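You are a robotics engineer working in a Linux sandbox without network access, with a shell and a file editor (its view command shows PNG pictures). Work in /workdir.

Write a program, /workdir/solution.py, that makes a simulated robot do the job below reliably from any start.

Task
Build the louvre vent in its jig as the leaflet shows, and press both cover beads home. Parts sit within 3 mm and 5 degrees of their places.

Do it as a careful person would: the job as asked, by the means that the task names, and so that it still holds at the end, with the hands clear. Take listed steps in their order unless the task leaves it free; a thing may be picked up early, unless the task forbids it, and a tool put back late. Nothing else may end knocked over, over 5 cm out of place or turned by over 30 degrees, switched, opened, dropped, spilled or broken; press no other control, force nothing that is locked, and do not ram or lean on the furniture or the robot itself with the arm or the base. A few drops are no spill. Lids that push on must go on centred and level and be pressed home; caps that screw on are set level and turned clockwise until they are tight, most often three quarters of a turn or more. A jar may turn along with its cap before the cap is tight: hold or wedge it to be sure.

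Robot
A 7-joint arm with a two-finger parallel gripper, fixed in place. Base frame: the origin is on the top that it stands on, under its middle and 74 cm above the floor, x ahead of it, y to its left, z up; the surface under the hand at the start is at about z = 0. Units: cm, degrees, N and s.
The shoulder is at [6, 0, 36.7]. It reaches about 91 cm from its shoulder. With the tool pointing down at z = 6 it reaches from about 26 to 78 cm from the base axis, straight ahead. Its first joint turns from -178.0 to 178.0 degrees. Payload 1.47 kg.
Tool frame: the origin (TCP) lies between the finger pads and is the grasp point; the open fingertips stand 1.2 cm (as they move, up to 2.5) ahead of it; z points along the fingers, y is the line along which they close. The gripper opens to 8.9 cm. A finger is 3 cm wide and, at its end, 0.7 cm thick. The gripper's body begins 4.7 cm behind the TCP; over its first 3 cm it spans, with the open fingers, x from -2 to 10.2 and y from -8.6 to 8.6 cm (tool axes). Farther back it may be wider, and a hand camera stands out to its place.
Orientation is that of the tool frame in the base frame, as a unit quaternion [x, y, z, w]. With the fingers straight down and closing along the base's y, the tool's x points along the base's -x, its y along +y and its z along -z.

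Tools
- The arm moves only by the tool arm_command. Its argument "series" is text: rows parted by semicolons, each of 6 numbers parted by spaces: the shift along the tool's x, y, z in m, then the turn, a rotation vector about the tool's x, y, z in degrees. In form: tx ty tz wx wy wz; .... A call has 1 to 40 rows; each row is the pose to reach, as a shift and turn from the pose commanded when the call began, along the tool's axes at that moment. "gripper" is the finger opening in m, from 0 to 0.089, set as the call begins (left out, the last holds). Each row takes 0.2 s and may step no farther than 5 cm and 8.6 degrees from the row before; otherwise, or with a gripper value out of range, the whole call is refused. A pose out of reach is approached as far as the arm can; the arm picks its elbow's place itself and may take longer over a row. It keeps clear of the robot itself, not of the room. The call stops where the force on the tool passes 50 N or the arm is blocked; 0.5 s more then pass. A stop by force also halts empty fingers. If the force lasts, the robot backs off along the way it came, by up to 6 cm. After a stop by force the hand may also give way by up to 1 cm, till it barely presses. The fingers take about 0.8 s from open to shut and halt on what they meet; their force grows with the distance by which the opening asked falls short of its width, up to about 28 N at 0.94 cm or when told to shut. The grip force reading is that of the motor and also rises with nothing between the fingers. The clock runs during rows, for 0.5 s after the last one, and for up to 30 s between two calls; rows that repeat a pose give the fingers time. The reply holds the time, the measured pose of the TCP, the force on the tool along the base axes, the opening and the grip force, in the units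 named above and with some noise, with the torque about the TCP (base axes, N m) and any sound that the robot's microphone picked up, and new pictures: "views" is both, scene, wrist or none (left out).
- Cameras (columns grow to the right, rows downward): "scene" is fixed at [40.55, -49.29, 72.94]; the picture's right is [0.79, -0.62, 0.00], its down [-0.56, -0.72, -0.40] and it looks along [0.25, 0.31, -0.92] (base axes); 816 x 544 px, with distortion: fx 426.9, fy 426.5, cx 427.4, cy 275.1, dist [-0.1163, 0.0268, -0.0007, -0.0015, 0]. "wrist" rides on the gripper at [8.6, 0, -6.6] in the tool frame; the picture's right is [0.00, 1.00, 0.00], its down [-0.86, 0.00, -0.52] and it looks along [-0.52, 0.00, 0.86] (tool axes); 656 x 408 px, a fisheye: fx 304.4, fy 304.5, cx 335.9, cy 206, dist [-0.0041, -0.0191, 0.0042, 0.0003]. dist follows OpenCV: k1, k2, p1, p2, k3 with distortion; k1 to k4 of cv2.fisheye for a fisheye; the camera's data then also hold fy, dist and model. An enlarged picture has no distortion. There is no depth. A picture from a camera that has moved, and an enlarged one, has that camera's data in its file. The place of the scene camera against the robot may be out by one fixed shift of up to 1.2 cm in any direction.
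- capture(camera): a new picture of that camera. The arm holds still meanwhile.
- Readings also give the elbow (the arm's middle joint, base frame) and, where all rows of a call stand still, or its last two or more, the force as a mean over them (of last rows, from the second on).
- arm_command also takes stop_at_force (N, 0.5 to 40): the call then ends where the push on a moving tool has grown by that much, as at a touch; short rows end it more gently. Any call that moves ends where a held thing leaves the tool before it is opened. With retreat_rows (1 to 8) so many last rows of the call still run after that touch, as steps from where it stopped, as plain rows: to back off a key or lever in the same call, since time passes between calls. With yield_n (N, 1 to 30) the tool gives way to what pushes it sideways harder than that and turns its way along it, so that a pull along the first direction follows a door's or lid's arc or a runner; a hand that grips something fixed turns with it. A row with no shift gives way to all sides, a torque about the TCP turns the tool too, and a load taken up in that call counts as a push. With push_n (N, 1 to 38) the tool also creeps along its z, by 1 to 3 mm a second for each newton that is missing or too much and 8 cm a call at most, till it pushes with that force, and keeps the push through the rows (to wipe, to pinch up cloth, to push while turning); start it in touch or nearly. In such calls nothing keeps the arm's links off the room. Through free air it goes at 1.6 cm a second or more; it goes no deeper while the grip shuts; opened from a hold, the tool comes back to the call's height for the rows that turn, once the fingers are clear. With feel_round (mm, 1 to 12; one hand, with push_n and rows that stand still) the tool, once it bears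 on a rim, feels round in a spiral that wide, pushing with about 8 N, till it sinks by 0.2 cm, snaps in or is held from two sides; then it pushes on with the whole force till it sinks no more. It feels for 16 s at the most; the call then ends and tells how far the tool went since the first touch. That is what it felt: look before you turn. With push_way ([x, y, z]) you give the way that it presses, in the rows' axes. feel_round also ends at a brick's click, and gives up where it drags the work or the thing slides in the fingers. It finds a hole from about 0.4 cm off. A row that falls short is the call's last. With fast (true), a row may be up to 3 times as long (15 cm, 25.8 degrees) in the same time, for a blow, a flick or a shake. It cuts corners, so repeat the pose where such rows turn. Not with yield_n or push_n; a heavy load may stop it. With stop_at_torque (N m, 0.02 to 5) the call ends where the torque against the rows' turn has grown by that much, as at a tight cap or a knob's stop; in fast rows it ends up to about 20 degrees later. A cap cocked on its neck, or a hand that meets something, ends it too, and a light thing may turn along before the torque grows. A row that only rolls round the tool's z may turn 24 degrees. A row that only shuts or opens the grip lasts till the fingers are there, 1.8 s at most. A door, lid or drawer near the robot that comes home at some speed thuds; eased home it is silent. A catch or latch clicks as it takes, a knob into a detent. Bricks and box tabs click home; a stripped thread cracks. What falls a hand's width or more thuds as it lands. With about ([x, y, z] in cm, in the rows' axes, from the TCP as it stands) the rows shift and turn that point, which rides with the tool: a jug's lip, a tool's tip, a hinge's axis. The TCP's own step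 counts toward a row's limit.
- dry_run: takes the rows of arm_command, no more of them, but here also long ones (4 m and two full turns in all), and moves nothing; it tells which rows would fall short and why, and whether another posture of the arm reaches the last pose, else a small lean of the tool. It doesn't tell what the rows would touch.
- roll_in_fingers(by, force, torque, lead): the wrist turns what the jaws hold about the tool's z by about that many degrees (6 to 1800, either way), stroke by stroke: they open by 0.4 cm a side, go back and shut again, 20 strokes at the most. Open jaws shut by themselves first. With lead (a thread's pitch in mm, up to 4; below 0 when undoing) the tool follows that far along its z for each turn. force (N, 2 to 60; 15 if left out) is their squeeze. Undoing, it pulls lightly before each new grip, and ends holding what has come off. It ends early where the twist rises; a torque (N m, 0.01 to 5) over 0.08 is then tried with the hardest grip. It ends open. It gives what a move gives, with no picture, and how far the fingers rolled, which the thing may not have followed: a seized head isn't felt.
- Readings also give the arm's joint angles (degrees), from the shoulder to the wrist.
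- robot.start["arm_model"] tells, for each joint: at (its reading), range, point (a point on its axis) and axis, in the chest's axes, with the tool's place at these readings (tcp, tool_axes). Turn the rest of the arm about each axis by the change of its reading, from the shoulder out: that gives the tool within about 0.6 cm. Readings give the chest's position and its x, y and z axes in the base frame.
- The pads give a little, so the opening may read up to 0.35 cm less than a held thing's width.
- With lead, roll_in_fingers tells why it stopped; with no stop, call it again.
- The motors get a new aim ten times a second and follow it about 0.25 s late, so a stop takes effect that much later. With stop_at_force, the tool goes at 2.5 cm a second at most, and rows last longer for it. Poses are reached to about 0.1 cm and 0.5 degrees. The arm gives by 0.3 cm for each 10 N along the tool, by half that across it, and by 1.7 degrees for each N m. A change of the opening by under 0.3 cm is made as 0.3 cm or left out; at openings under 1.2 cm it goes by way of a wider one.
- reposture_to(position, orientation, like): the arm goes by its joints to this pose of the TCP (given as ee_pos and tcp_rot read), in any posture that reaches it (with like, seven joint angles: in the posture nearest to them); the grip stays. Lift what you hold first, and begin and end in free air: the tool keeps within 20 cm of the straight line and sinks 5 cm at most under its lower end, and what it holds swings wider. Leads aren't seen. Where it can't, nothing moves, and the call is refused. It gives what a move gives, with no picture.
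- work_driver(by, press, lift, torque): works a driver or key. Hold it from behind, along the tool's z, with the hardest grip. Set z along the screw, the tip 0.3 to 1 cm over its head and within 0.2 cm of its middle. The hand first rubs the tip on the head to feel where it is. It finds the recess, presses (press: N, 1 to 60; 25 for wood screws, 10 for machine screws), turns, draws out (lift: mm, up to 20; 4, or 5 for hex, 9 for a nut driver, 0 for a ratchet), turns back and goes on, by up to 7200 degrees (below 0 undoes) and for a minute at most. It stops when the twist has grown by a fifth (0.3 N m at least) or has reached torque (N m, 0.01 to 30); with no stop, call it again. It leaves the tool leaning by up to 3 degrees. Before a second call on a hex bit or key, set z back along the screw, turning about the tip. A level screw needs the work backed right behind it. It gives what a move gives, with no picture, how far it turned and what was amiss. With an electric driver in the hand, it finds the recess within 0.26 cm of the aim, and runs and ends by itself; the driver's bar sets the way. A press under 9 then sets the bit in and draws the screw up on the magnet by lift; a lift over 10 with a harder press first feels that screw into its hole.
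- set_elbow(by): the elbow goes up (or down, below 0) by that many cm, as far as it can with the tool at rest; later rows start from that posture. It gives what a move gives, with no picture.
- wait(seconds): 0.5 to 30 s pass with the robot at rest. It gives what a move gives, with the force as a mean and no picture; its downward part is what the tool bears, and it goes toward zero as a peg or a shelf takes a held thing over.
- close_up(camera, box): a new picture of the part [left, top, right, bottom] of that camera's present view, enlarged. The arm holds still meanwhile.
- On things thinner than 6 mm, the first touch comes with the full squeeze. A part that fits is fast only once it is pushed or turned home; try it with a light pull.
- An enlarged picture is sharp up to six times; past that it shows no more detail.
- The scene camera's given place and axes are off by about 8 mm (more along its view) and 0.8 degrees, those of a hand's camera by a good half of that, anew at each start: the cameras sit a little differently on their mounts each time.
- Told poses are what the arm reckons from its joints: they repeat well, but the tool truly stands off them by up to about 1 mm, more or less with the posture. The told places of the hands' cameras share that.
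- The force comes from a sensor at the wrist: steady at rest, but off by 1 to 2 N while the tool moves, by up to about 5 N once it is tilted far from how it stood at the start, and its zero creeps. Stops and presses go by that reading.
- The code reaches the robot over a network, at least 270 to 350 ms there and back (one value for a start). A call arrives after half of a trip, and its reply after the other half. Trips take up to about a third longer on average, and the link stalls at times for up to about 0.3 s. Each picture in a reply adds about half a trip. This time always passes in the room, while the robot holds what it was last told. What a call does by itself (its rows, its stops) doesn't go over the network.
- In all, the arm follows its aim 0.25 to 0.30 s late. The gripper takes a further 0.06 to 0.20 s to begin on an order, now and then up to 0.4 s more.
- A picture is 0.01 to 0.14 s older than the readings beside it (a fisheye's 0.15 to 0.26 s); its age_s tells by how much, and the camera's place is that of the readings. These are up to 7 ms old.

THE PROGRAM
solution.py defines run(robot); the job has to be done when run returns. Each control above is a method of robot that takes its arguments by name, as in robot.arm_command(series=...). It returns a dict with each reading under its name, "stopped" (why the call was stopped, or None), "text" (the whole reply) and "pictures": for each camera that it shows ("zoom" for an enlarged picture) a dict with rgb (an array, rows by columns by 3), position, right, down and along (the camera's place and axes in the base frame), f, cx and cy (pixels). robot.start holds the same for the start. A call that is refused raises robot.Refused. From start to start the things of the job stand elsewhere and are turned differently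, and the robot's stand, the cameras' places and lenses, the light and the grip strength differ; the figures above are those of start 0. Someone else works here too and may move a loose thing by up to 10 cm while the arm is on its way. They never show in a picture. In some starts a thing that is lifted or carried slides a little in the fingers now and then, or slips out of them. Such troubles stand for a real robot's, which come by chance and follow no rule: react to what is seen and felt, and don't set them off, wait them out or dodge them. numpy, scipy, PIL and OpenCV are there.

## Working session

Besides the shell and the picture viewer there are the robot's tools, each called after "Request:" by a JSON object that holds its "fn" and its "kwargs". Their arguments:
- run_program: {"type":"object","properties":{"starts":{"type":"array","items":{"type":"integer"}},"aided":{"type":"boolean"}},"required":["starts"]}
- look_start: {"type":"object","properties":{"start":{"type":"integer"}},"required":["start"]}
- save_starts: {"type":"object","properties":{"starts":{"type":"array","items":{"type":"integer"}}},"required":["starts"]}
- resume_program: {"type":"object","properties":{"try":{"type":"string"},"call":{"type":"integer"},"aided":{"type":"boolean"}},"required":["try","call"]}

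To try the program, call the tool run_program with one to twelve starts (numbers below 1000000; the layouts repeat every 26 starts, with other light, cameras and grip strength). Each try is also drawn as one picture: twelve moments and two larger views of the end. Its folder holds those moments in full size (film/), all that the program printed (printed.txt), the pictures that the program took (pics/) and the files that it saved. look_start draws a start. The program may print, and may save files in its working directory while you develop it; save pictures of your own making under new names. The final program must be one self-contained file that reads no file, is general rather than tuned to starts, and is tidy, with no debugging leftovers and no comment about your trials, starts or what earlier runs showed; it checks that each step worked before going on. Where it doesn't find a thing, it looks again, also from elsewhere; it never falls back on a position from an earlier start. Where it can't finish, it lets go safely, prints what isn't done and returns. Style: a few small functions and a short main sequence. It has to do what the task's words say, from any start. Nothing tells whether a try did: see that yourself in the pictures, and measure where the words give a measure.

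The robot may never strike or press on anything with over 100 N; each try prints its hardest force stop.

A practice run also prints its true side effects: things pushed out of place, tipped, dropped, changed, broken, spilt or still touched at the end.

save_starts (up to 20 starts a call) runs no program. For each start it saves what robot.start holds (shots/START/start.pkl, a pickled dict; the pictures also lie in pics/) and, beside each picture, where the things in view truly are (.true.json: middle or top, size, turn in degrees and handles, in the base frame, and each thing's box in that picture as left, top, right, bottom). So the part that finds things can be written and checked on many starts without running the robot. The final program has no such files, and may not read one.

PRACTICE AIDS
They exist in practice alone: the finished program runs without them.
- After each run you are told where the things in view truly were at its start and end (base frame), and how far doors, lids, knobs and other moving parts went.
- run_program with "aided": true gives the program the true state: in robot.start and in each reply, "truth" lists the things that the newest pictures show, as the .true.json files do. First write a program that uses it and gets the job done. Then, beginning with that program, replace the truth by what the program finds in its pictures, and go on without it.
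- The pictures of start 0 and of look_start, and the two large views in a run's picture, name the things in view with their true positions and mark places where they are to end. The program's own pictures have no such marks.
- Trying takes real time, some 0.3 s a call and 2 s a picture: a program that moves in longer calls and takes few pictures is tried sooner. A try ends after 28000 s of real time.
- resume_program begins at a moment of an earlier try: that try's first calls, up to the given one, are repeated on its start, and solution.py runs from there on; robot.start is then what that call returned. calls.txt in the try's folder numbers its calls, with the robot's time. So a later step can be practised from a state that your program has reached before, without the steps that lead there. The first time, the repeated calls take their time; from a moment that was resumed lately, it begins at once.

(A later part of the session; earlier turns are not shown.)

```bash
cd /workdir && cat src/00_head.py src/10_shapes.py src/20_arm.py
```

```text
"""Builds the louvre vent in its jig: two sides, two ends, six slats, two cover beads.

Lengths are in cm, angles in degrees, poses are 4x4 matrices. The jig's frame has x to the
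right (toward the slat rack), y away from the robot and z up. A part's frame lies in the
middle of its top face, with x along it and y across it.
"""
from functools import cache
from itertools import islice, product

import cv2
import numpy as np
from scipy.optimize import least_squares, minimize
from scipy.spatial.transform import Rotation

inv = np.linalg.inv
norm = np.linalg.norm


class Trouble(Exception):
    """A step did not work out."""


class NoWay(Trouble):
    """The arm cannot reach a part in the way that is needed."""


# ---------------------------------------------------------------- frames

def shift(x=0.0, y=0.0, z=0.0):
    pose = np.eye(4)
    pose[:3, 3] = x, y, z
    return pose


def turn(x=0.0, y=0.0, z=0.0):
    """The rotation by the vector (x, y, z)."""
    pose = np.eye(4)
    pose[:3, :3] = Rotation.from_rotvec([x, y, z], degrees=True).as_matrix()
    return pose


def offset(six):
    return shift(*six[:3]) @ turn(*six[3:])


def difference(a, b):
    """The shift and rotation vector that lead from pose a to pose b, in a's axes."""
    d = inv(a) @ b
    return np.r_[d[:3, 3], Rotation.from_matrix(d[:3, :3]).as_rotvec(degrees=True)]


def path(poses, spacing=2.0):
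    """The poses with others filled in on the straight ways between them."""
    filled = [poses[0]]
    for a, b in zip(poses, poses[1:]):
        d = difference(a, b)
        n = int(max(1, np.ceil(norm(d[:3]) / spacing), np.ceil(norm(d[3:]) / 8)))
        filled += [a @ offset(d * k / n) for k in range(1, n + 1)]
    return filled


def apply(pose, points):
    return np.asarray(points) @ pose[:3, :3].T + pose[:3, 3]


def heading(pose):
    return np.degrees(np.arctan2(pose[1, 0], pose[0, 0]))


# ---------------------------------------------------------------- boxes

def box(x0, x1, y0, y1, z0, z1):
    """A box as the pose of its middle and its half sizes."""
    low, high = np.array([x0, y0, z0]), np.array([x1, y1, z1])
    return shift(*(low + high) / 2), abs(high - low) / 2


def moved(pose, boxes, grow=0.0):
    return [(pose @ middle, half + grow) for middle, half in boxes]


def skin(boxes, spacing):
    """Points all over the faces of boxes."""
    points = []
    for middle, half in boxes:
        axes = [np.linspace(-1, 1, 1 + int(np.ceil(2 * h / spacing))) for h in half]
        grid = np.stack(np.meshgrid(*axes), -1).reshape(-1, 3)
        points.append(apply(middle, grid[abs(grid).max(1) == 1] * half))
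    return np.vstack(points)


def clearance(points, boxes):
    """The least distance from the points to the boxes; below 0 inside one."""
    points = points.reshape(-1, 3)
    low, high, least = points.min(0), points.max(0), 14.0
    for middle, half in boxes:
        span = abs(middle[:3, :3]) @ half
        if np.maximum(low - middle[:3, 3] - span, middle[:3, 3] - span - high).max() < least:
            out = abs((points - middle[:3, 3]) @ middle[:3, :3]) - half
            gap = norm(np.maximum(out, 0), axis=1) + np.minimum(out.max(1), 0)
            least = min(least, gap.min())
    return least


def hidden(eye, points, boxes):
    """Which of the points lie behind or in one of the boxes, as seen from the eye."""
    behind = np.zeros(len(points), bool)
    for middle, half in boxes:
        start = (eye - middle[:3, 3]) @ middle[:3, :3]
        ray = (points - eye) @ middle[:3, :3] + 1e-9
        a, b = (-half - start) / ray, (half - start) / ray
        enter, leave = np.minimum(a, b).max(1), np.maximum(a, b).min(1)
        behind |= (enter < leave) & (enter < 1) & (enter > 0)
    return behind


# ---------------------------------------------------------------- the kit's shapes

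UP = np.array([0.0, 0.0, 1.0])
LEAN = 40
SEATS = 3.1 * np.arange(2.5, -3, -1)
SOCKET, PEG, FLOOR = 11.2, 4.65, 0.75


def unit(vectors):
    return vectors / norm(vectors, axis=-1, keepdims=True)


def level(corners, z):
    return np.array([[x, y, z] for x, y in corners])


def rectangle(x, y, z):
    return level([(x, y), (-x, y), (-x, -y), (x, -y)], z)


def circle(x, y, z, radius):
    angles = np.radians(np.arange(0, 360, 22.5))
    return level(zip(x + radius * np.cos(angles), y + radius * np.sin(angles)), z)


def mark(corners, face=UP):
    """A line on a face, as edges: their two ends and the normals of the two faces there."""
    return [(a, b, face, face) for a, b in zip(corners, corners[1:])]


def loft(*rings):
    """The edges of a body, from its counter-clockwise sections, top first."""
    walls = [unit(np.cross(low - high, np.roll(high, -1, 0) - high))
             for high, low in zip(rings, rings[1:])]
    faces, edges = [0 * rings[0] + UP, *walls, 0 * rings[0] - UP], []
    for ring, above, below in zip(rings, faces, faces[1:]):
        edges += zip(ring, np.roll(ring, -1, 0), above, below)
    for high, low, wall in zip(rings, rings[1:], walls):
        edges += zip(high, low, np.roll(wall, 1, 0), wall)
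    return edges


def prism(corners, top, bottom):
    return loft(level(corners, top), level(corners, bottom))


def bevelled(x, y, height, bevel):
    return loft(rectangle(x - bevel, y - bevel, 0), rectangle(x, y, -bevel),
                rectangle(x, y, bevel - height), rectangle(x - bevel, y - bevel, -height))


def rim(x, y, z, radius):
    ring = circle(x, y, z, radius)
    return mark([*ring, ring[0]])


class Shape:
    """A thing's edges, sampled for fitting to pictures, and boxes that it fills."""

    def __init__(self, name, tint, size, edges, boxes, spacing=0.06, gaps=()):
        self.name, self.tint, self.size, self.boxes = name, tint, np.array(size), boxes
        samples = []
        for a, b, *faces in edges:
            count = max(2, int(norm(np.subtract(b, a)) / spacing))
            step = np.subtract(b, a) / count
            samples += [[a + k * step, step, *faces] for k in range(1, count)]
        self.corners = np.array(list(product((-0.5, 0.5), (-0.5, 0.5), (-1, 0)))) * self.size
        self.samples = np.array([sample for sample in samples if not gaps or clearance(sample[0], gaps) > 0])


def side_shape(hand):
    """A side whose slats lean toward +x and whose grooves open toward hand * y."""
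    socket = np.array([(0.495, 1.1), (0.675, 0.35), (-0.675, 0.35), (-0.495, 1.1)])
    edges = prism([(12.7, 1.1), *socket + (SOCKET, 0), *socket - (SOCKET, 0), (-12.7, 1.1),
                   (-12.7, -1.1), (12.7, -1.1)], 0, -4)
    edges += rim(PEG, 0, 0, 0.322) + rim(-PEG, 0, 0, 0.322)
    slope = np.tan(np.radians(LEAN))
    for x in SEATS:
        edges += mark(level([(x + 0.99, 1.1), (x + 0.99, 0.45), (x + 1.9, 0.45)], 0))
        for wall in (x + 1.11, x + 1.96):
            edges += mark([(wall - z * slope, 1.1, -z) for z in (0.4, 3)], (0, 1, 0))
    mouths = [box(x + 0.95, x + 2.1, 1, 1.2, -0.1, 0.1) for x in SEATS]
    cores = [(-12.7, 12.7, -1.1, 0.35), (-10.5, 10.5, 0.35, 1.1), (11.9, 12.7, 0.35, 1.1),
             (-12.7, -11.9, 0.35, 1.1)]
    shape = Shape("side", "wood", (25.4, 2.2, 4), edges,
                  [box(a, b, hand * c, hand * d, -4, 0) for a, b, c, d in cores], gaps=mouths)
    shape.samples[..., 1] *= hand
    return shape


def end_shape():
    half = np.array([(5.98, -0.9), (5.98, -0.45), (6.7, -0.64), (6.7, 0.64), (5.98, 0.45), (5.98, 0.9)])
    return Shape("end", "wood", (13.4, 1.8, 4), prism([*half, *-half], 0, -4),
                 [box(-5.98, 5.98, -0.9, 0.9, -4, 0), box(-6.7, 6.7, -0.5, 0.5, -4, 0)])


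def jig_shape():
    wall = np.array([(8, -10.4), (15, -10.4), (15, 10.4), (8, 10.4), (8, 8.23), (12.76, 8.23),
                     (12.76, -8.23), (8, -8.23)])
    edges = prism(wall, 1.62, FLOOR) + prism(-wall, 1.62, FLOOR)
    edges += loft(rectangle(15, 10.4, FLOOR), rectangle(15, 10.4, 0.05))
    edges += loft(rectangle(10.08, 5.92, 1.15), rectangle(10.08, 5.92, FLOOR))
    boxes, seams = [box(-15, 15, -10.4, 10.4, 0, FLOOR), box(-10.08, 10.08, -5.92, 5.92, 0, 1.15)], []
    for x, y in product((-1, 1), (-1, 1)):
        edges += rim(13.91 * x, 9.31 * y, 1.7, 0.335)
        boxes += [box(12.76 * x, 15 * x, 0, 10.4 * y, 0, 1.62), box(8 * x, 15 * x, 8.23 * y, 10.4 * y, 0, 1.62)]
        seams += [box(14.9 * x, 16 * x, 0, 11 * y, 0.6, 0.9), box(8 * x, 16 * x, 10.3 * y, 11 * y, 0.6, 0.9)]
    return Shape("jig", "grey", (30, 20.8, 0), edges, boxes, 0.12, seams)


SIDES = {hand: side_shape(hand) for hand in (-1, 1)}
PLAIN_SIDE = Shape("side", "wood", (25.4, 2.2, 4), loft(rectangle(12.7, 1.1, 0), rectangle(12.7, 1.1, -4)),
                   [box(-12.7, 12.7, -1.1, 1.1, -4, 0)])
END, JIG = end_shape(), jig_shape()
BEAD = Shape("bead", "bead", (25.4, 2.2, 1), bevelled(12.7, 1.1, 1, 0.1),
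             [box(-12.6, 12.6, -1.03, 1.03, -0.95, -0.05)])
PEG_TIPS = np.array([(-PEG, 0, -1.7), (PEG, 0, -1.7)])
SLAT = Shape("slat", "slat", (13.2, 0.6, 4), bevelled(6.6, 0.3, 4, 0.13),
             [box(-6.5, 6.5, -0.22, 0.22, -3.92, -0.08)])
LEAFLET = Shape("leaflet", "other", (42, 19.3, 26.5), loft(rectangle(21, 0.15, 26.5), rectangle(21, 9.65, 0)),
                [(shift(y=9.65 * s) @ turn(x=20 * s) @ shift(y=-1.5 * s, z=14.1), np.array([21, 1.5, 14]))
                 for s in (-1, 1)], 0.5)

# What is screwed to the bench beside the jig, and the wall behind it, in the jig's frame.
SLOTS = [shift(21.8 + 3.5 * k, 5, 4.5) @ turn(z=90) for k in range(6)]
RACK = box(19.2, 41.9, -3.2, 13.2, 0, 1.7)
RESTS = [box(-40.6, -32.4, y - 0.8, y + 0.8, 0, 1.1) for y in (-3.5, 13.5)]
WALL = box(-150, 150, 33.5, 60, 0, 150)


# ---------------------------------------------------------------- the robot's shape

DOWN = turn(x=180)
SHOULDER = np.array([6.0, 0.0])
GIVE = 0.03  # cm for each newton along the tool
POLE = box(-12.5, -6.5, 14.5, 20.5, 10, 100)
STAND = [box(-13.6, 13.6, -12.8, 21.8, 7, 10), box(-8, 8, -8, 8, 0, 7),
         box(-1, 12.5, -6.5, 6.5, 10, 28), box(-2, 14, -8, 8, 28, 44), POLE,
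         *[(turn(z=angle), np.array([12, 4, 2])) for angle in range(0, 180, 36)]]
BENCH = box(-150, 150, -150, 150, -20, 0)
BODY = [box(-2.2, 2.2, -5.3, 5.3, -9, -4.7), box(-3.8, 3.8, -5.3, 5.3, -16, -9),
        box(-4.5, 4.5, -4.5, 4.5, -29, -16), box(-6.5, -2, -2, 2, -12, -6),
        box(7, 11, -2.3, 2.3, -10, -5.6), box(3, 8, -0.7, 0.7, -13.5, -9)]


def fingertip(opening):
    """How far the fingertips stand ahead of the TCP."""
    return np.sqrt(36 - ((opening - 1.5) / 2) ** 2) - 3.53


def finger_boxes(opening):
    tip, pad = fingertip(opening), opening / 2
    steps = [(1.5, 0, 0.7, 1.8, 0), (1.5, 0, 1.3, 3.7, 1.8), (1.6, 0, 2.3, 5.2, 3.7),
             (1.6, 0, 3.4, 6.2, 5.2), (1.2, 0, 4.9, 8.5, 6.2)]
    return [box(-x, x, s * (pad + a), s * min(pad + b, 8.6), tip - back, tip - front)
            for x, a, b, back, front in steps for s in (-1, 1)]


def hand_boxes(opening):
    return finger_boxes(opening) + BODY


@cache
def hand_skin(opening):
    return np.vstack([skin(finger_boxes(opening), 0.8), skin(BODY, 1.6)])


# ---------------------------------------------------------------- kinematics

class Kinematics:
    """The arm's joints, for many postures at once."""

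    def __init__(self, start):
        model, chest = start["arm_model"], np.array(start["chest position"])
        self.zero, self.range = np.array(model["at"]), np.array(model["range"])
        self.points, axes = np.array(model["point"]) + chest, np.array(model["axis"])
        self.axes = axes / norm(axes, axis=1, keepdims=True)
        self.tool = shift(*(model["tcp"] + chest))
        self.tool[:3, :3] = Rotation.from_matrix(np.transpose(model["tool_axes"])).as_matrix()

    def forward(self, postures):
        """The tool's poses, and a point on and the direction of each joint's axis."""
        poses = np.tile(np.eye(4), (len(postures), 1, 1))
        points, axes = [], []
        for point, axis, angles in zip(self.points, self.axes, (postures - self.zero).T):
            points.append(poses[:, :3, :3] @ point + poses[:, :3, 3])
            axes.append(poses[:, :3, :3] @ axis)
            joint = np.tile(np.eye(4), (len(postures), 1, 1))
            joint[:, :3, :3] = Rotation.from_rotvec(np.outer(np.radians(angles), axis)).as_matrix()
            joint[:, :3, 3] = point - joint[:, :3, :3] @ point
            poses = poses @ joint
        return poses @ self.tool, np.stack(points, 1), np.stack(axes, 1)

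    def solve(self, goals, postures, rounds=40):
        """Postures near the given ones that reach the goals, and how awkward each is."""
        low, high = self.range[:, 0] + 4, self.range[:, 1] - 4
        postures = np.clip(postures, low, high)
        for _ in range(rounds):
            poses, points, axes = self.forward(postures)
            twist = Rotation.from_matrix(goals[:, :3, :3] @ poses[:, :3, :3].transpose(0, 2, 1))
            error = np.hstack([goals[:, :3, 3] - poses[:, :3, 3], 20 * twist.as_rotvec()])
            rates = np.concatenate([np.cross(axes, poses[:, None, :3, 3] - points), 20 * axes], 2)
            ease = np.clip(np.minimum(postures - low, high - postures) / 15, 0.05, 1)
            ease[:, 2] *= 0.3
            eased = rates * ease[..., None]
            step = eased @ np.linalg.solve(rates.transpose(0, 2, 1) @ eased + 0.5 * np.eye(6),
                                           error[..., None])
            step = np.degrees(step[..., 0])
            step *= np.minimum(1, 15 / (abs(step).max(1, keepdims=True) + 1e-9))
            postures = np.clip(postures + step, low, high)
        return postures, np.where(abs(error).max(1) < 0.05, self.awkwardness(postures), np.inf)

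    def awkwardness(self, postures):
        """Grows near a joint's limit, a stretched elbow or a straight wrist."""
        room = np.minimum(postures - self.range[:, 0], self.range[:, 1] - postures)
        return (np.clip(1 - room / 14, 0, 1).sum(1) * 3 + abs(postures[:, 2]) / 60
                + abs(postures[:, 4]) / 120 + np.clip((55 - postures[:, 3]) / 10, 0, 4)
                + np.clip(1 - abs(postures[:, 5]) / 14, 0, 1))

    def postures(self, goals):
        """For each goal a few elbow-up postures with their awkwardness, the handiest first."""
        goals, seeds = np.array(goals), []
        for goal in goals:
            wrist = goal[:2, 3] - 24 * goal[:2, 2] - SHOULDER
            bearing = np.degrees(np.arctan2(wrist[1], wrist[0]))
            for twist in (0, -100, 100):
                roll = (bearing - heading(goal) - twist + 180) % 360 - 180
                seeds.append([bearing, 10, 0, 130, twist, 40, roll])
        postures, cost = self.solve(np.repeat(goals, 3, 0), np.array(seeds))
        order = cost.reshape(-1, 3).argsort(1) + 3 * np.arange(len(goals))[:, None]
        return postures[order], cost[order]

    def follow(self, posture, goals):
        """The postures along a way of the tool, or None where the arm cannot follow it."""
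        postures = [posture]
        for goal in goals:
            found, cost = self.solve(goal[None], postures[-1][None], 15)
            if not np.isfinite(cost[0]):
                return None
            postures.append(found[0])
        return np.array(postures)


# ---------------------------------------------------------------- moving the arm

class Arm:
    """The robot's controls, in terms of poses in the base frame."""

    def __init__(self, robot):
        self.robot, self.kinematics = robot, Kinematics(robot.start)
        self.load, self.snaps = [], 0
        self.note(robot.start)
        self.aim = self.tcp

    def note(self, reply):
        self.tcp = shift(*reply["ee_pos"])
        self.tcp[:3, :3] = Rotation.from_quat(reply["tcp_rot"]).as_matrix()
        self.joints, self.opening = np.array(reply["joint angles"]), reply["gripper_width"]
        self.force, self.stopped = np.array(reply["ft_force"]), reply["stopped"]
        self.snaps += "snap" in reply["text"].partition("heard:")[2]

    def rows(self, poses, **options):
        """Passes through the poses, one in each row; tells whether it got to the last."""
        for first in range(0, len(poses), 40):
            some = poses[first:first + 40]
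            rows = [difference(self.aim, pose) / [100, 100, 100, 1, 1, 1] for pose in some]
            series = "; ".join(" ".join(f"{v:.6f}" for v in row) for row in rows)
            self.note(self.robot.arm_command(series=series, **options))
            if self.stopped:
                self.aim = min(path([self.aim] + some, 0.04), key=lambda pose: norm(pose - self.tcp))
                return False
            self.aim = some[-1]
        return True

    def line(self, goals, spacing=2.0, **options):
        """Goes straight from goal to goal."""
        return self.rows(path([self.aim, *goals], spacing)[1:] + [goals[-1]], **options)

    def move(self, *goals):
        if not self.line(goals):
            raise Trouble(f"the hand was stopped ({self.stopped})")

    def touch(self, goals, force=6, spacing=0.3):
        """Feels its way through the goals; tells how far short of the last the tool has stayed."""
        self.line(goals, spacing, stop_at_force=force)
        return norm(difference(self.tcp, goals[-1])[:3])

    def push(self, direction, force):
        """Presses in a direction of the base frame."""
        self.rows([self.aim] * 6, push_n=force, push_way=(direction @ self.aim[:3, :3]).tolist())
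        self.aim = shift(*GIVE * force * direction) @ self.tcp

    def grip(self, opening):
        self.rows([self.aim] * 3, gripper=min(opening, 8.9) / 100)

    def rest(self):
        self.note(self.robot.wait(seconds=0.5))

    def limb_room(self, postures, boxes):
        """How much room the forearm and the elbow have in these postures."""
        joints = self.kinematics.forward(postures)[1]
        forearm = joints[:, 5] + np.linspace(0, 0.8, 5)[:, None, None] * (joints[:, 3] - joints[:, 5])
        return min(clearance(forearm, boxes) - 5.5, clearance(joints[:, 2], [POLE]) - 9)

    def room(self, postures, boxes):
        """How much room the arm, the hand and its load have in these postures."""
        hand = skin(hand_boxes(self.opening) + self.load, 2.5)
        points = np.array([apply(pose, hand) for pose in self.kinematics.forward(postures)[0]])
        return min(clearance(points, boxes), self.limb_room(postures, boxes))

    def ranked(self, goals, penalties):
        """The reachable goals' numbers, each with a posture, the handiest first."""
        postures, costs = self.kinematics.postures(goals)
        costs += abs(postures - self.joints).max(2) / 200 + np.array(penalties)[:, None]
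        for k, seed in zip(*np.unravel_index(np.argsort(costs, None), costs.shape)):
            if np.isfinite(costs[k, seed]):
                yield k, postures[k, seed]

    def routes(self, posture):
        """Ways to a posture through joint space: direct, or by way of a raised hand."""
        def raised(q):
            return np.array([q[0] + q[2], -15, 0, 130, 0, 65, np.clip(q[6] + q[4], -165, 165)])
        here, there = raised(self.joints), raised(posture)
        for via in ([], [(here + there) / 2], [here], [there], [here, there]):
            yield [self.joints] + via + [posture]

    def travel(self, goal, posture, boxes):
        """Swings the tool through free air to a goal, in the given posture."""
        ends = min(2.5, self.room(np.array([self.joints, posture]), boxes) - 0.3)
        ways = []
        for route in self.routes(posture):
            sweep = [np.linspace(a, b, 2 + int(abs(b - a).max() / 5)) for a, b in zip(route, route[1:])]
            ways.append((min(ends, self.room(np.vstack(sweep), boxes)), route))
            if ways[-1][0] >= ends:
                break
        room, route = max(ways, key=lambda way: way[0])
        if room < min(ends, 0.8):
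            raise Trouble("there is no free way for the hand")
        stops = [q for a, b in zip(route, route[1:])
                 for q in np.linspace(a, b, 2 + int(abs(b[0] + b[2] - a[0] - a[2]) / 70))[1:]]
        for pose, stop in zip([*self.kinematics.forward(np.array(stops))[0][:-1], goal], stops):
            self.reposture(pose, stop)
        self.rest()

    def reposture(self, goal, posture):
        quaternion = Rotation.from_matrix(goal[:3, :3]).as_quat()
        try:
            self.note(self.robot.reposture_to(position=goal[:3, 3].tolist(), like=posture.tolist(),
                                              orientation=quaternion.tolist()))
        except self.robot.Refused as refusal:
            raise Trouble(f"the arm cannot get there ({refusal})")
        self.aim = self.tcp if self.stopped else goal
        if self.stopped:
            raise Trouble(f"the arm was stopped on its way ({self.stopped})")
```

```bash
cd /workdir && cat src/30_vision.py src/40_scene.py
```

```text
# ---------------------------------------------------------------- pictures

TINTS = {"bench": (0, 0), "grey": (0.33, 0.025), "slat": (0.68, -0.01), "wood": (1.05, 0),
         "bead": (0.8, 0.14), "other": (0.3, -0.2)}


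def camera_pose(picture):
    pose = shift(*picture["position"])
    axes = np.transpose([picture["right"], picture["down"], picture["along"]])
    pose[:3, :3] = Rotation.from_matrix(axes).as_matrix()
    return pose


def sample(image, pixels):
    """The image's values at an array of pixel positions."""
    flat = pixels.reshape(len(pixels), -1, 2).astype(np.float32)
    values = cv2.remap(image, flat, None, cv2.INTER_LINEAR, borderMode=cv2.BORDER_CONSTANT)
    return values.reshape(*pixels.shape[:-1], -1)


class View:
    """A picture without distortion. The camera's true place is its told one times `error`."""

    def __init__(self, picture, error, blockers):
        self.told, self.error, self.blockers = camera_pose(picture), error, blockers
        self.f, self.centre = picture["f"], np.array([picture["cx"], picture["cy"]])
        self.image = np.log(cv2.GaussianBlur(picture["rgb"].astype(np.float32), (0, 0), 0.9) + 12)
        self.size = np.array(self.image.shape[1::-1])

    def pose(self):
        return self.told @ self.error

    def project(self, points, nudge=np.eye(4)):
        seen = apply(inv(self.pose() @ nudge), points)
        return self.f * seen[..., :2] / np.maximum(seen[..., 2:], 0.1) + self.centre

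    def tint(self):
        """Each pixel's warmth and redness, which hardly change with the light's strength."""
        red, green, blue = cv2.split(np.log(np.exp(self.image) - 8))
        return np.dstack([red - blue, red - green - 0.43 * (red - blue)])

    def kinds(self, bench):
        """For each pixel how much it looks like each tint; all zero where the robot is in the way."""
        tint = self.tint() - np.float32(bench)
        tint[..., 0] = np.clip(tint[..., 0], 0, 1.1)
        odds = [np.exp(-0.5 * (((tint - np.float32(mean)) / np.float32([0.12, 0.04])) ** 2).sum(2))
                for mean in TINTS.values()]
        kinds = np.dstack(odds) / (sum(odds) + 1e-12)[..., None]
        free = np.ones(kinds.shape[:2], np.uint8)
        for block in moved(np.eye(4), self.blockers, 0.7):
            self.paint(free, skin([block], 3), 0)
        return kinds * free[..., None]

    def paint(self, canvas, points, value):
        """Fills the outline of the points on a canvas that spans the picture."""
        points = points[apply(inv(self.pose()), points)[:, 2] > 3]
        if len(points):
            pixels = 8 * self.project(points) * len(canvas) / self.size[1]
            cv2.fillConvexPoly(canvas, cv2.convexHull(pixels.astype(np.int32)), value, shift=3)
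        return canvas

    def directions(self, blur):
        """The edges' directions, with their angles doubled so that their sign drops out."""
        x, y = (cv2.Sobel(self.image, cv2.CV_32F, k, 1 - k, scale=1 / 8) for k in (1, 0))
        field = np.dstack([(x * x - y * y).sum(2), 2 * (x * y).sum(2)])
        field /= (x * x + y * y).sum(2, keepdims=True) + 0.05 ** 2
        return cv2.GaussianBlur(field, (0, 0), blur)

    def edges(self, shape, pose, boxes):
        """The shape's edge points in sight, their normals in the picture, and how surely each shows."""
        points, along, *faces = shape.samples.transpose(1, 0, 2)
        eye = self.pose()[:3, 3]
        ray = unit(apply(inv(pose), eye) - points)
        one, two = ((face * ray).sum(1) for face in faces)
        fold = (faces[0] * faces[1]).sum(1)
        end_grain = np.minimum(abs(faces[0][:, 0]), abs(faces[1][:, 0])) > 0.6
        smooth = (np.minimum(one, two) > 0) & ((fold > 0.9) | end_grain) & (fold < 0.999)
        pixels = self.project(apply(pose, points))
        run = self.project(apply(pose, points + along)) - pixels
        seen = (np.maximum(one, two) > 0.05) & ~smooth & (abs(pixels - self.size / 2) < self.size / 2 - 6).all(1)
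        seen &= np.diff(np.cumsum(seen * norm(run, axis=1)) // 3, prepend=0) > 0
        seen[seen] = ~hidden(eye, apply(pose, points[seen] + 0.03 * (faces[0] + faces[1])[seen]),
                             self.blockers + boxes + moved(pose, shape.boxes))
        inner = (np.minimum(one, two) > 0) & (fold < 0.999)
        return points[seen], unit(run[seen, ::-1] * [1, -1] + 1e-12), np.where(inner[seen], 0.15, 1)

    def nearest_edges(self, pixels, normals, reach):
        """How far along each normal the likeliest edge lies, and how clear it is (0 to 1)."""
        steps = np.arange(-np.ceil(2 * reach) - 2, np.ceil(2 * reach) + 3)
        lines = pixels[:, None] + steps[:, None] * normals[:, None]
        aside = 1.5 * normals[:, None, ::-1] * [1, -1]
        profile = sum(sample(self.image, np.clip(lines + k * aside, 0, self.size - 1)) for k in (-1, 0, 1))
        slope = norm(np.gradient(profile, axis=1), axis=2) / 3
        left, middle, right = slope[:, :-2], slope[:, 1:-1], slope[:, 2:]
        clear = np.where((middle > left) & (middle >= right), middle ** 2 / (middle ** 2 + 0.04 ** 2), 0)
        best = np.arange(len(pixels)), (clear * np.exp(-0.5 * (steps[1:-1] / reach) ** 2)).argmax(1)
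        bend = np.minimum(left[best] + right[best] - 2 * middle[best], -1e-6)
        return steps[1:-1][best[1]] + np.clip((left[best] - right[best]) / bend / 2, -1, 1), clear[best]


# ---------------------------------------------------------------- finding things roughly

CELL = 0.5


def bench_tint(views):
    tints = np.vstack([view.tint()[::4, ::4].reshape(-1, 2) for view in views])
    return np.median(tints[(tints[:, 0] < -0.15) & (tints[:, 0] > -0.7)], 0)


class Chart:
    """The tints of a square of the bench as the views show them from above."""

    def __init__(self, views, bench, middle, reach):
        steps = np.arange(-reach, reach, CELL)
        self.places = np.dstack(np.meshgrid(middle[0] + steps, middle[1] + steps))
        self.views, self.kinds = views, [view.kinds(bench) for view in views]
        self.blue = self.layer(0)["bench"]

    def layer(self, height):
        points = np.dstack([self.places, np.full(self.places.shape[:2], height)])
        total = sum(sample(kinds, view.project(points)) for view, kinds in zip(self.views, self.kinds))
        return dict(zip(TINTS, cv2.split(total / (total.sum(2, keepdims=True) + 0.2))))

    def bare(self, points):
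        """Whether the bench was seen to be bare under the points."""
        return sample(self.blue, (points[:, :2] - self.places[0, 0]) / CELL).mean() > 0.7

    def best(self, tint, length, width, height, taken=()):
        """The best match for a rectangle of that tint on the blue bench: its score and pose."""
        layer = self.layer(height)
        inside = layer[tint] - layer["bench"]
        for pose, size in taken:
            local = (self.places - pose[:2, 3]) @ unit(pose[:2, :2].T).T
            inside[(abs(local) < np.array(size[:2]) / 2 + 0.6).all(2)] = -0.3
        around = np.minimum(layer["bench"] * 2, 1) - layer["other"]
        count = int(np.hypot(length + 6, width + 6) / CELL / 2)
        grid = CELL * np.dstack(np.meshgrid(*[np.arange(-count, count + 1)] * 2))
        matches = []
        for angle in range(0, 180, 3):
            local = abs(grid @ turn(z=angle)[:2, :2]) - (length / 2, width / 2)
            core, near = (np.clip(0.5 + (out - local) / CELL, 0, 1).prod(2) for out in (0, 2))
            score = (cv2.filter2D(inside, -1, core / core.sum(), borderType=cv2.BORDER_CONSTANT) + 0.5 *
                     cv2.filter2D(around, -1, (near - core) / (near - core).sum(), borderType=cv2.BORDER_CONSTANT))
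            cell = np.unravel_index(score.argmax(), score.shape)
            matches.append((score[cell], shift(*self.places[cell], height) @ turn(z=angle)))
        return max(matches, key=lambda match: match[0])


def likeness(view, bench, tint, known):
    """A small picture that is 1 where the view shows the tint, outside the known outlines, else below 0."""
    kinds = dict(zip(TINTS, cv2.split(view.kinds(bench))))
    for corners in known:
        view.paint(kinds[tint], corners, 0)
    field = 1.4 * kinds[tint] - 0.6 * kinds["bench"] - 0.4 * (sum(kinds.values()) > 0.5)
    return cv2.resize(np.float32(field), None, fx=0.5, fy=0.5, interpolation=cv2.INTER_AREA)


def match_outline(views, fields, shape, guess):
    """The pose near the guess in which the shape's outline covers most of the fields, and that sum."""
    middle = shift(z=-shape.size[2] / 2)

    def loss(x):
        corners = apply(guess @ middle @ offset(x) @ inv(middle), shape.corners)
        return -sum(field.ravel() @ view.paint(np.zeros_like(field), corners, 1).ravel()
                    for view, field in zip(views, fields))

    x = np.zeros(6)
    for scale in (1, 0.4):
        simplex = x + scale * np.vstack([np.zeros(6), np.diag([1.5, 1, 1, 15, 3, 4])])
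        x = minimize(loss, x, method="Nelder-Mead", options=dict(initial_simplex=simplex, maxfev=200)).x
    return guess @ middle @ offset(x) @ inv(middle), -loss(x)


# ---------------------------------------------------------------- fitting edges

def rates(view, pose, points, with_camera=False):
    """How the points move in the picture with the six (or twelve) unknowns of a fit."""
    here = view.project(apply(pose, points))
    nudges = [offset(0.01 * axis) for axis in np.eye(6)]
    there = [view.project(apply(pose @ nudge, points)) for nudge in nudges]
    there += [view.project(apply(pose, points), nudge) for nudge in nudges if with_camera]
    return here, (np.array(there) - here) / 0.01


def search(views, shape, pose, spread, boxes):
    """The pose on a grid around the given one whose edges match the pictures best."""
    chosen = np.argsort(np.array(spread) * [1, 1, 1, 0.02, *[shape.size[0] / 150] * 2])[-3:]
    grid = np.zeros((15 ** 3, 6))
    grid[:, chosen] = list(product(np.linspace(-2, 2, 15), repeat=3))
    score, edges = -0.004 * (grid ** 2).sum(1), [view.edges(shape, pose, boxes) for view in views]
    for view, (points, normals, _) in zip(views, edges):
        if len(points) > 20:
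            every = 1 + len(points) // 400
            here, change = rates(view, pose, points[::every])
            x, y = normals[::every].T
            step = norm(change, axis=2).mean(1) * spread * 4 / 14
            field = view.directions(max(1.0, 0.5 * step.max()))
            found = sample(field, here + np.tensordot(grid * spread, change, 1))
            match = (found * np.c_[x * x - y * y, 2 * x * y]).sum(2).mean(1)
            score += match / max(match.max(), 0.02) * len(points) / sum(len(seen[0]) for seen in edges)
    return pose @ offset(grid[score.argmax()] * spread)


def fit(views, shape, guess, spread, boxes=(), camera_spread=()):
    """Fits a shape's edges to the views. Gives its pose and the share of the edges found.

    `spread` tells how far the guess may be off. With `camera_spread`, the camera's error,
    which the views share, is corrected as well.
    """
    boxes, firmness = list(boxes), 1 / np.r_[spread, camera_spread] ** 2
    pose = search(views, shape, guess, spread, boxes)
    for reach in (5, 4, 3, 2, 2, 1.5, 1.5):
        slack = np.r_[difference(guess, pose), difference(np.eye(4), views[0].error)][:len(firmness)]
        matrix, pull, found, sought = np.diag(firmness), -firmness * slack, 0, 10
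        for view in views:
            points, normals, sure = view.edges(shape, pose, boxes)
            if len(points):
                here, change = rates(view, pose, points, len(firmness) > 6)
                gap, clear = view.nearest_edges(here, normals, reach)
                across, weight = (change * normals).sum(2), 0.2 * clear / (1 + (2 * gap / reach) ** 2) ** 2
                matrix += (across * weight) @ across.T
                pull += (across * weight) @ gap
                found, sought = found + sure @ ((clear > 0.15) & (abs(gap) < 1.5)), sought + sure.sum()
        step = np.linalg.solve(matrix, pull)
        pose = pose @ offset(step[:6])
        if len(step) > 6:
            views[0].error[:] = views[0].error @ offset(step[6:])
    return pose, found / sought


def refit(views, shape, guess, spread, boxes=()):
    """Like `fit`, but casts farther about while too few of the edges are found."""
    best = fit(views, shape, guess, spread, boxes)
    for scale in (2.5, 6):
        if best[1] < 0.8:
            pose = fit(views, shape, guess, scale * np.array(spread), boxes)[0]
            other = fit(views, shape, pose, spread, boxes)
            best = other if other[1] > best[1] + 0.04 else best
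    return best


# ---------------------------------------------------------------- the scene

ROUGHLY = np.array([1.0, 0.7, 0.25, 2.0, 1.0, 3.0])
NEARLY = np.array([0.25, 0.25, 0.1, 0.3, 0.3, 0.8])
CLOSELY = np.array([0.08, 0.08, 0.06, 0.15, 0.15, 0.2])
EITHER_WAY = [np.eye(4), turn(z=180)]
PLAIN = {shape.name: shape for shape in (PLAIN_SIDE, END, SLAT, BEAD)}


class Part:
    """A part of the kit. Its `state` is "racked", "loose" or "built in"."""

    def __init__(self, shape, pose, state="loose"):
        self.shape, self.pose, self.name, self.state = shape, pose, shape.name, state

    def boxes(self):
        return moved(self.pose, self.shape.boxes)

    def corners(self, pose=None):
        return apply(self.pose if pose is None else pose, self.shape.corners)

    def footprint(self):
        frame = shift(*self.corners().mean(0)) @ turn(z=heading(self.pose))
        return frame, np.ptp(apply(inv(frame), self.corners()), axis=0)


def joined(parts, frame):
    """The parts as one rigid shape in a frame."""
    shape = Shape("group", None, JIG.size, [], moved(inv(frame), [b for part in parts for b in part.boxes()]))
    poses = [inv(frame) @ part.pose for part in parts]
    shape.samples = np.vstack([part.shape.samples @ pose[:3, :3].T + np.outer([1, 0, 0, 0], pose[:3, 3])
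                               for part, pose in zip(parts, poses)])
    return shape


def face(shape, quarters):
    """The frame of one of a part's four long faces, that face's width and the depth below it."""
    width, depth = np.roll(shape.size[1:], quarters)
    return shift(z=-shape.size[2] / 2) @ turn(x=90 * quarters) @ shift(z=depth / 2), width, depth


def rolled(shape, angle):
    """The turn of a part about the line along its middle."""
    return shift(z=-shape.size[2] / 2) @ turn(x=angle) @ shift(z=shape.size[2] / 2)


def pegs_seen(views, pose):
    """How much the places of a bead's pegs look like light wood, where they are in sight."""
    total = 0.0
    for view in views:
        tips, top = apply(pose, PEG_TIPS), apply(pose, [(x, 0, -0.5) for x in (-7, -2, 2, 7)])
        shown = ~hidden(view.pose()[:3, 3], tips, view.blockers + moved(pose, BEAD.boxes, 0.15))
        peg, body = (sample(view.image, view.project(points)) for points in (tips, top))
        wooden = (peg[:, 0] - peg[:, 2] > 0.2) & (peg[:, 1] - np.median(body[:, 1]) > 0.25)
        total += (wooden - 0.5) @ shown
    return total


def recognise(views, fields, part, boxes):
    """The shape and pose of a part that lies about where it is thought to, and the share of its edges found."""
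    plain = PLAIN[part.name]
    outlines = [match_outline(views, fields, plain, part.pose @ rolled(plain, roll)) for roll in (0, 45, 90, -45)]
    most = max(cover for _, cover in outlines)
    if most <= 0:
        return part.shape, part.pose, 0
    fits = [fit(views, plain, pose, [0.25, 0.12, 0.12, 3, 0.4, 0.4], boxes)
            for pose, cover in outlines if cover > 0.9 * most]
    pose, share = max(fits, key=lambda found: found[1])
    ways = sorted((pose, pose @ rolled(plain, 180)), key=lambda way: -way[2, 2])
    if part.name == "side":
        fits = [(shape, *fit(views, shape, way @ spin, CLOSELY, boxes))
                for shape in SIDES.values() for way in ways for spin in EITHER_WAY]
        return max(fits, key=lambda found: found[2])
    return plain, max(ways, key=lambda way: pegs_seen(views, way)) if plain is BEAD else ways[0], share


class Scene:
    """What the hand's camera has found out about the bench."""

    def __init__(self, robot, arm):
        self.robot, self.arm = robot, arm
        self.lens = robot.start["pictures"]["wrist"]
        self.mount, self.error = inv(arm.tcp) @ camera_pose(self.lens), np.eye(4)
        self.fixtures, self.card, self.parts = STAND + [BENCH], [], []
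        self.jig = self.bench = self.chart = None

    def named(self, name):
        return [part for part in self.parts if part.name == name]

    def boxes(self, *but):
        return self.fixtures + self.card + [b for part in self.parts if part not in but for b in part.boxes()]

    def look(self, points=None):
        """An enlarged picture that takes in the points."""
        frame, size = [111, 0, 561, 408], np.array(self.lens["rgb"].shape[1::-1])
        if points is not None:
            seen = apply(inv(self.arm.tcp @ self.mount @ self.error), points)
            angles = unit(seen[:, :2] + 1e-9) * np.arctan2(norm(seen[:, :2], axis=1), seen[:, 2])[:, None]
            pixels = np.clip(self.lens["f"] * angles + (self.lens["cx"], self.lens["cy"]), (125, 14), size - (110, 20))
            frame = [int(v) for v in (*pixels.min(0) - 14, *pixels.max(0) + 14)]
        picture = self.robot.close_up(camera="wrist", box=frame)["pictures"]["zoom"]
        picture["position"] = (self.arm.tcp @ self.mount)[:3, 3]
        blockers = moved(self.arm.tcp, hand_boxes(self.arm.opening)) + moved(np.eye(4), [STAND[0], POLE], 0.3)
        return View(picture, self.error, blockers + self.card)

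    def view(self, points, distance=17, but=(), unlike=(), bearing=UP):
        """Looks at the points from a handy place, about in the given bearing and unlike earlier views."""
        goals, penalties = [], []
        for yaw, pitch, more in product(range(0, 360, 30), (-25, 0, 20, 40), (0, 8)):
            goals.append(shift(*points.mean(0)) @ turn(z=yaw) @ DOWN @ turn(y=pitch) @ shift(z=-distance - more))
            camera = goals[-1] @ self.mount
            ray = unit(camera[:3, 3] - points.mean(0))
            penalties.append(3 * hidden(camera[:3, 3], points + 0.3 * UP, self.boxes(*but)).mean()
                             + 8 * (1 - ray @ bearing) + more / 16
                             + sum(max(0, 4 - norm(difference(view.told, camera)[3:]) / 25) for view in unlike))
        for k, posture in self.arm.ranked(goals, penalties):
            if self.arm.room(posture[None], self.boxes()) > 2.5:
                self.arm.travel(goals[k], posture, self.boxes())
                return self.look(points)
        raise Trouble("there is no place to look from")

    def sweep(self, first=-100):
        """Pictures of the whole bench, from a ring around the robot."""
        views = []
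        for bearing in range(first, 115, 26):
            goal = shift(*SHOULDER) @ turn(z=bearing) @ shift(42, 0, 41) @ DOWN @ turn(y=20)
            self.arm.travel(goal, next(self.arm.ranked([goal], [0]))[1], self.boxes())
            views.append(self.look())
        return views

    def find_jig(self, views):
        """Finds the jig, and with it all that is fixed to the bench, and the leaflet."""
        self.bench = bench_tint(views)
        score, jig = Chart(views, self.bench, (30, 8), 60).best("grey", 30, 20.8, 1.2)
        if score < 0.9:
            raise Trouble("the jig is not to be seen")
        jig[2, 3] = 0
        if jig[:2, 1] @ (jig[:2, 3] - SHOULDER) < 0:
            jig = jig @ turn(z=180)
        self.note_jig(fit(views, JIG, jig, [1, 1, 0.2, 0.3, 0.3, 2])[0])
        leaflet, share = fit(views, LEAFLET, self.jig @ shift(-4, 22.7), [5, 1.5, 0.2, 0.3, 0.3, 2.5])
        self.card = moved(leaflet, LEAFLET.boxes, 0.3)
        if share < 0.25:
            self.card = moved(self.jig @ shift(-4, 22), [(m, h + [8, 0, 0]) for m, h in LEAFLET.boxes])
        for view in views:
            view.blockers += self.card

    def note_jig(self, jig):
        self.jig = shift(*jig[:2, 3]) @ turn(z=heading(jig))
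        self.fixtures = STAND + [BENCH] + moved(self.jig, JIG.boxes + RESTS + [RACK, WALL])

    def calibrate(self, far):
        """Finds the camera's true place on the hand from pictures of the jig from all round."""
        corners, near = rectangle(15, 10.4, 1), []
        for _ in range(5):
            near.append(self.view(apply(self.jig, corners * 1.05), 15, unlike=near))
        seen = [apply(inv(view.pose()) @ fit([view], JIG, self.jig, [0.6, 0.6, 0.6, 0.5, 0.5, 1])[0], corners)
                for view in near]

        def misfit(x):
            true = apply(self.jig @ shift(*x[6:8]) @ turn(z=x[8]), corners)
            return np.r_[np.ravel([apply(view.told @ offset(x[:6]), points) - true
                                   for view, points in zip(near, seen)]), 0.2 * x[:6]]

        x = least_squares(misfit, np.zeros(9), loss="soft_l1", f_scale=0.1).x
        self.error[:], jig = offset(x[:6]), self.jig @ shift(*x[6:8]) @ turn(z=x[8])
        for _ in range(2):
            jig, share = fit(near + far, JIG, jig, [0.15, 0.15, 0.01, 0.02, 0.02, 0.4], [], [0.5] * 6)
        if share < 0.4:
            raise Trouble("the jig's edges are not clear in the pictures")
        self.note_jig(jig)

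    def survey(self):
        """Finds the jig and all the parts."""
        views = self.sweep()
        self.find_jig(views)
        self.parts = [Part(shape, None) for shape in (PLAIN_SIDE, PLAIN_SIDE, END, END, BEAD, BEAD)]
        self.parts += [Part(SLAT, self.jig @ slot, "racked") for slot in SLOTS]
        self.find_loose_parts(views)
        self.calibrate(views)
        for slat, slot in zip(self.named("slat"), SLOTS):
            slat.pose = self.jig @ slot
        self.find_loose_parts(views)

    def find_loose_parts(self, views):
        """Finds roughly where each loose part lies: standing or on its flank, on the bench or higher up."""
        self.chart = Chart(views, self.bench, (30, 8), 85)
        known = [part for part in self.parts if part.state != "loose"]
        for part in [part for part in self.parts if part.state == "loose"]:
            plain, best = PLAIN[part.name], (-np.inf, None)
            taken = [other.footprint() for other in known if other.shape.tint == plain.tint]
            for floor, quarters in product((0, 4.8), (0, 1)):
                frame, width, height = face(plain, quarters)
                if best[0] < 1.1:
                    score, top = self.chart.best(plain.tint, plain.size[0], width, floor + max(height, 1.5), taken)
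                    best = max(best, (score, top @ inv(frame)), key=lambda match: match[0])
            part.pose = fit(views, plain, best[1], ROUGHLY)[0]
            known.append(part)

    def locate(self, part):
        """Looks closely at a loose part from two sides. If it is not there, searches the bench again."""
        for attempt in range(3):
            if attempt:
                self.find_loose_parts(self.sweep(9 * attempt - 113))
            middle, across = part.corners().mean(0), turn(z=heading(part.pose))[:3, 1]
            points = middle + (part.corners() - middle) * 1.1
            views = [self.view(points, 17 + 2 * attempt, [part], bearing=unit(UP + lean * across))
                     for lean in (-0.5, 0.5)]
            known = [other.corners() for other in self.parts if other is not part and other.shape.tint == part.shape.tint]
            fields = [likeness(view, self.bench, part.shape.tint, known) for view in views]
            shape, pose, share = recognise(views, fields, part, self.boxes(part))
            if share > 0.7:
                part.shape, part.pose = shape, pose
                return
        raise Trouble(f"a {part.name} is not to be found")
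```

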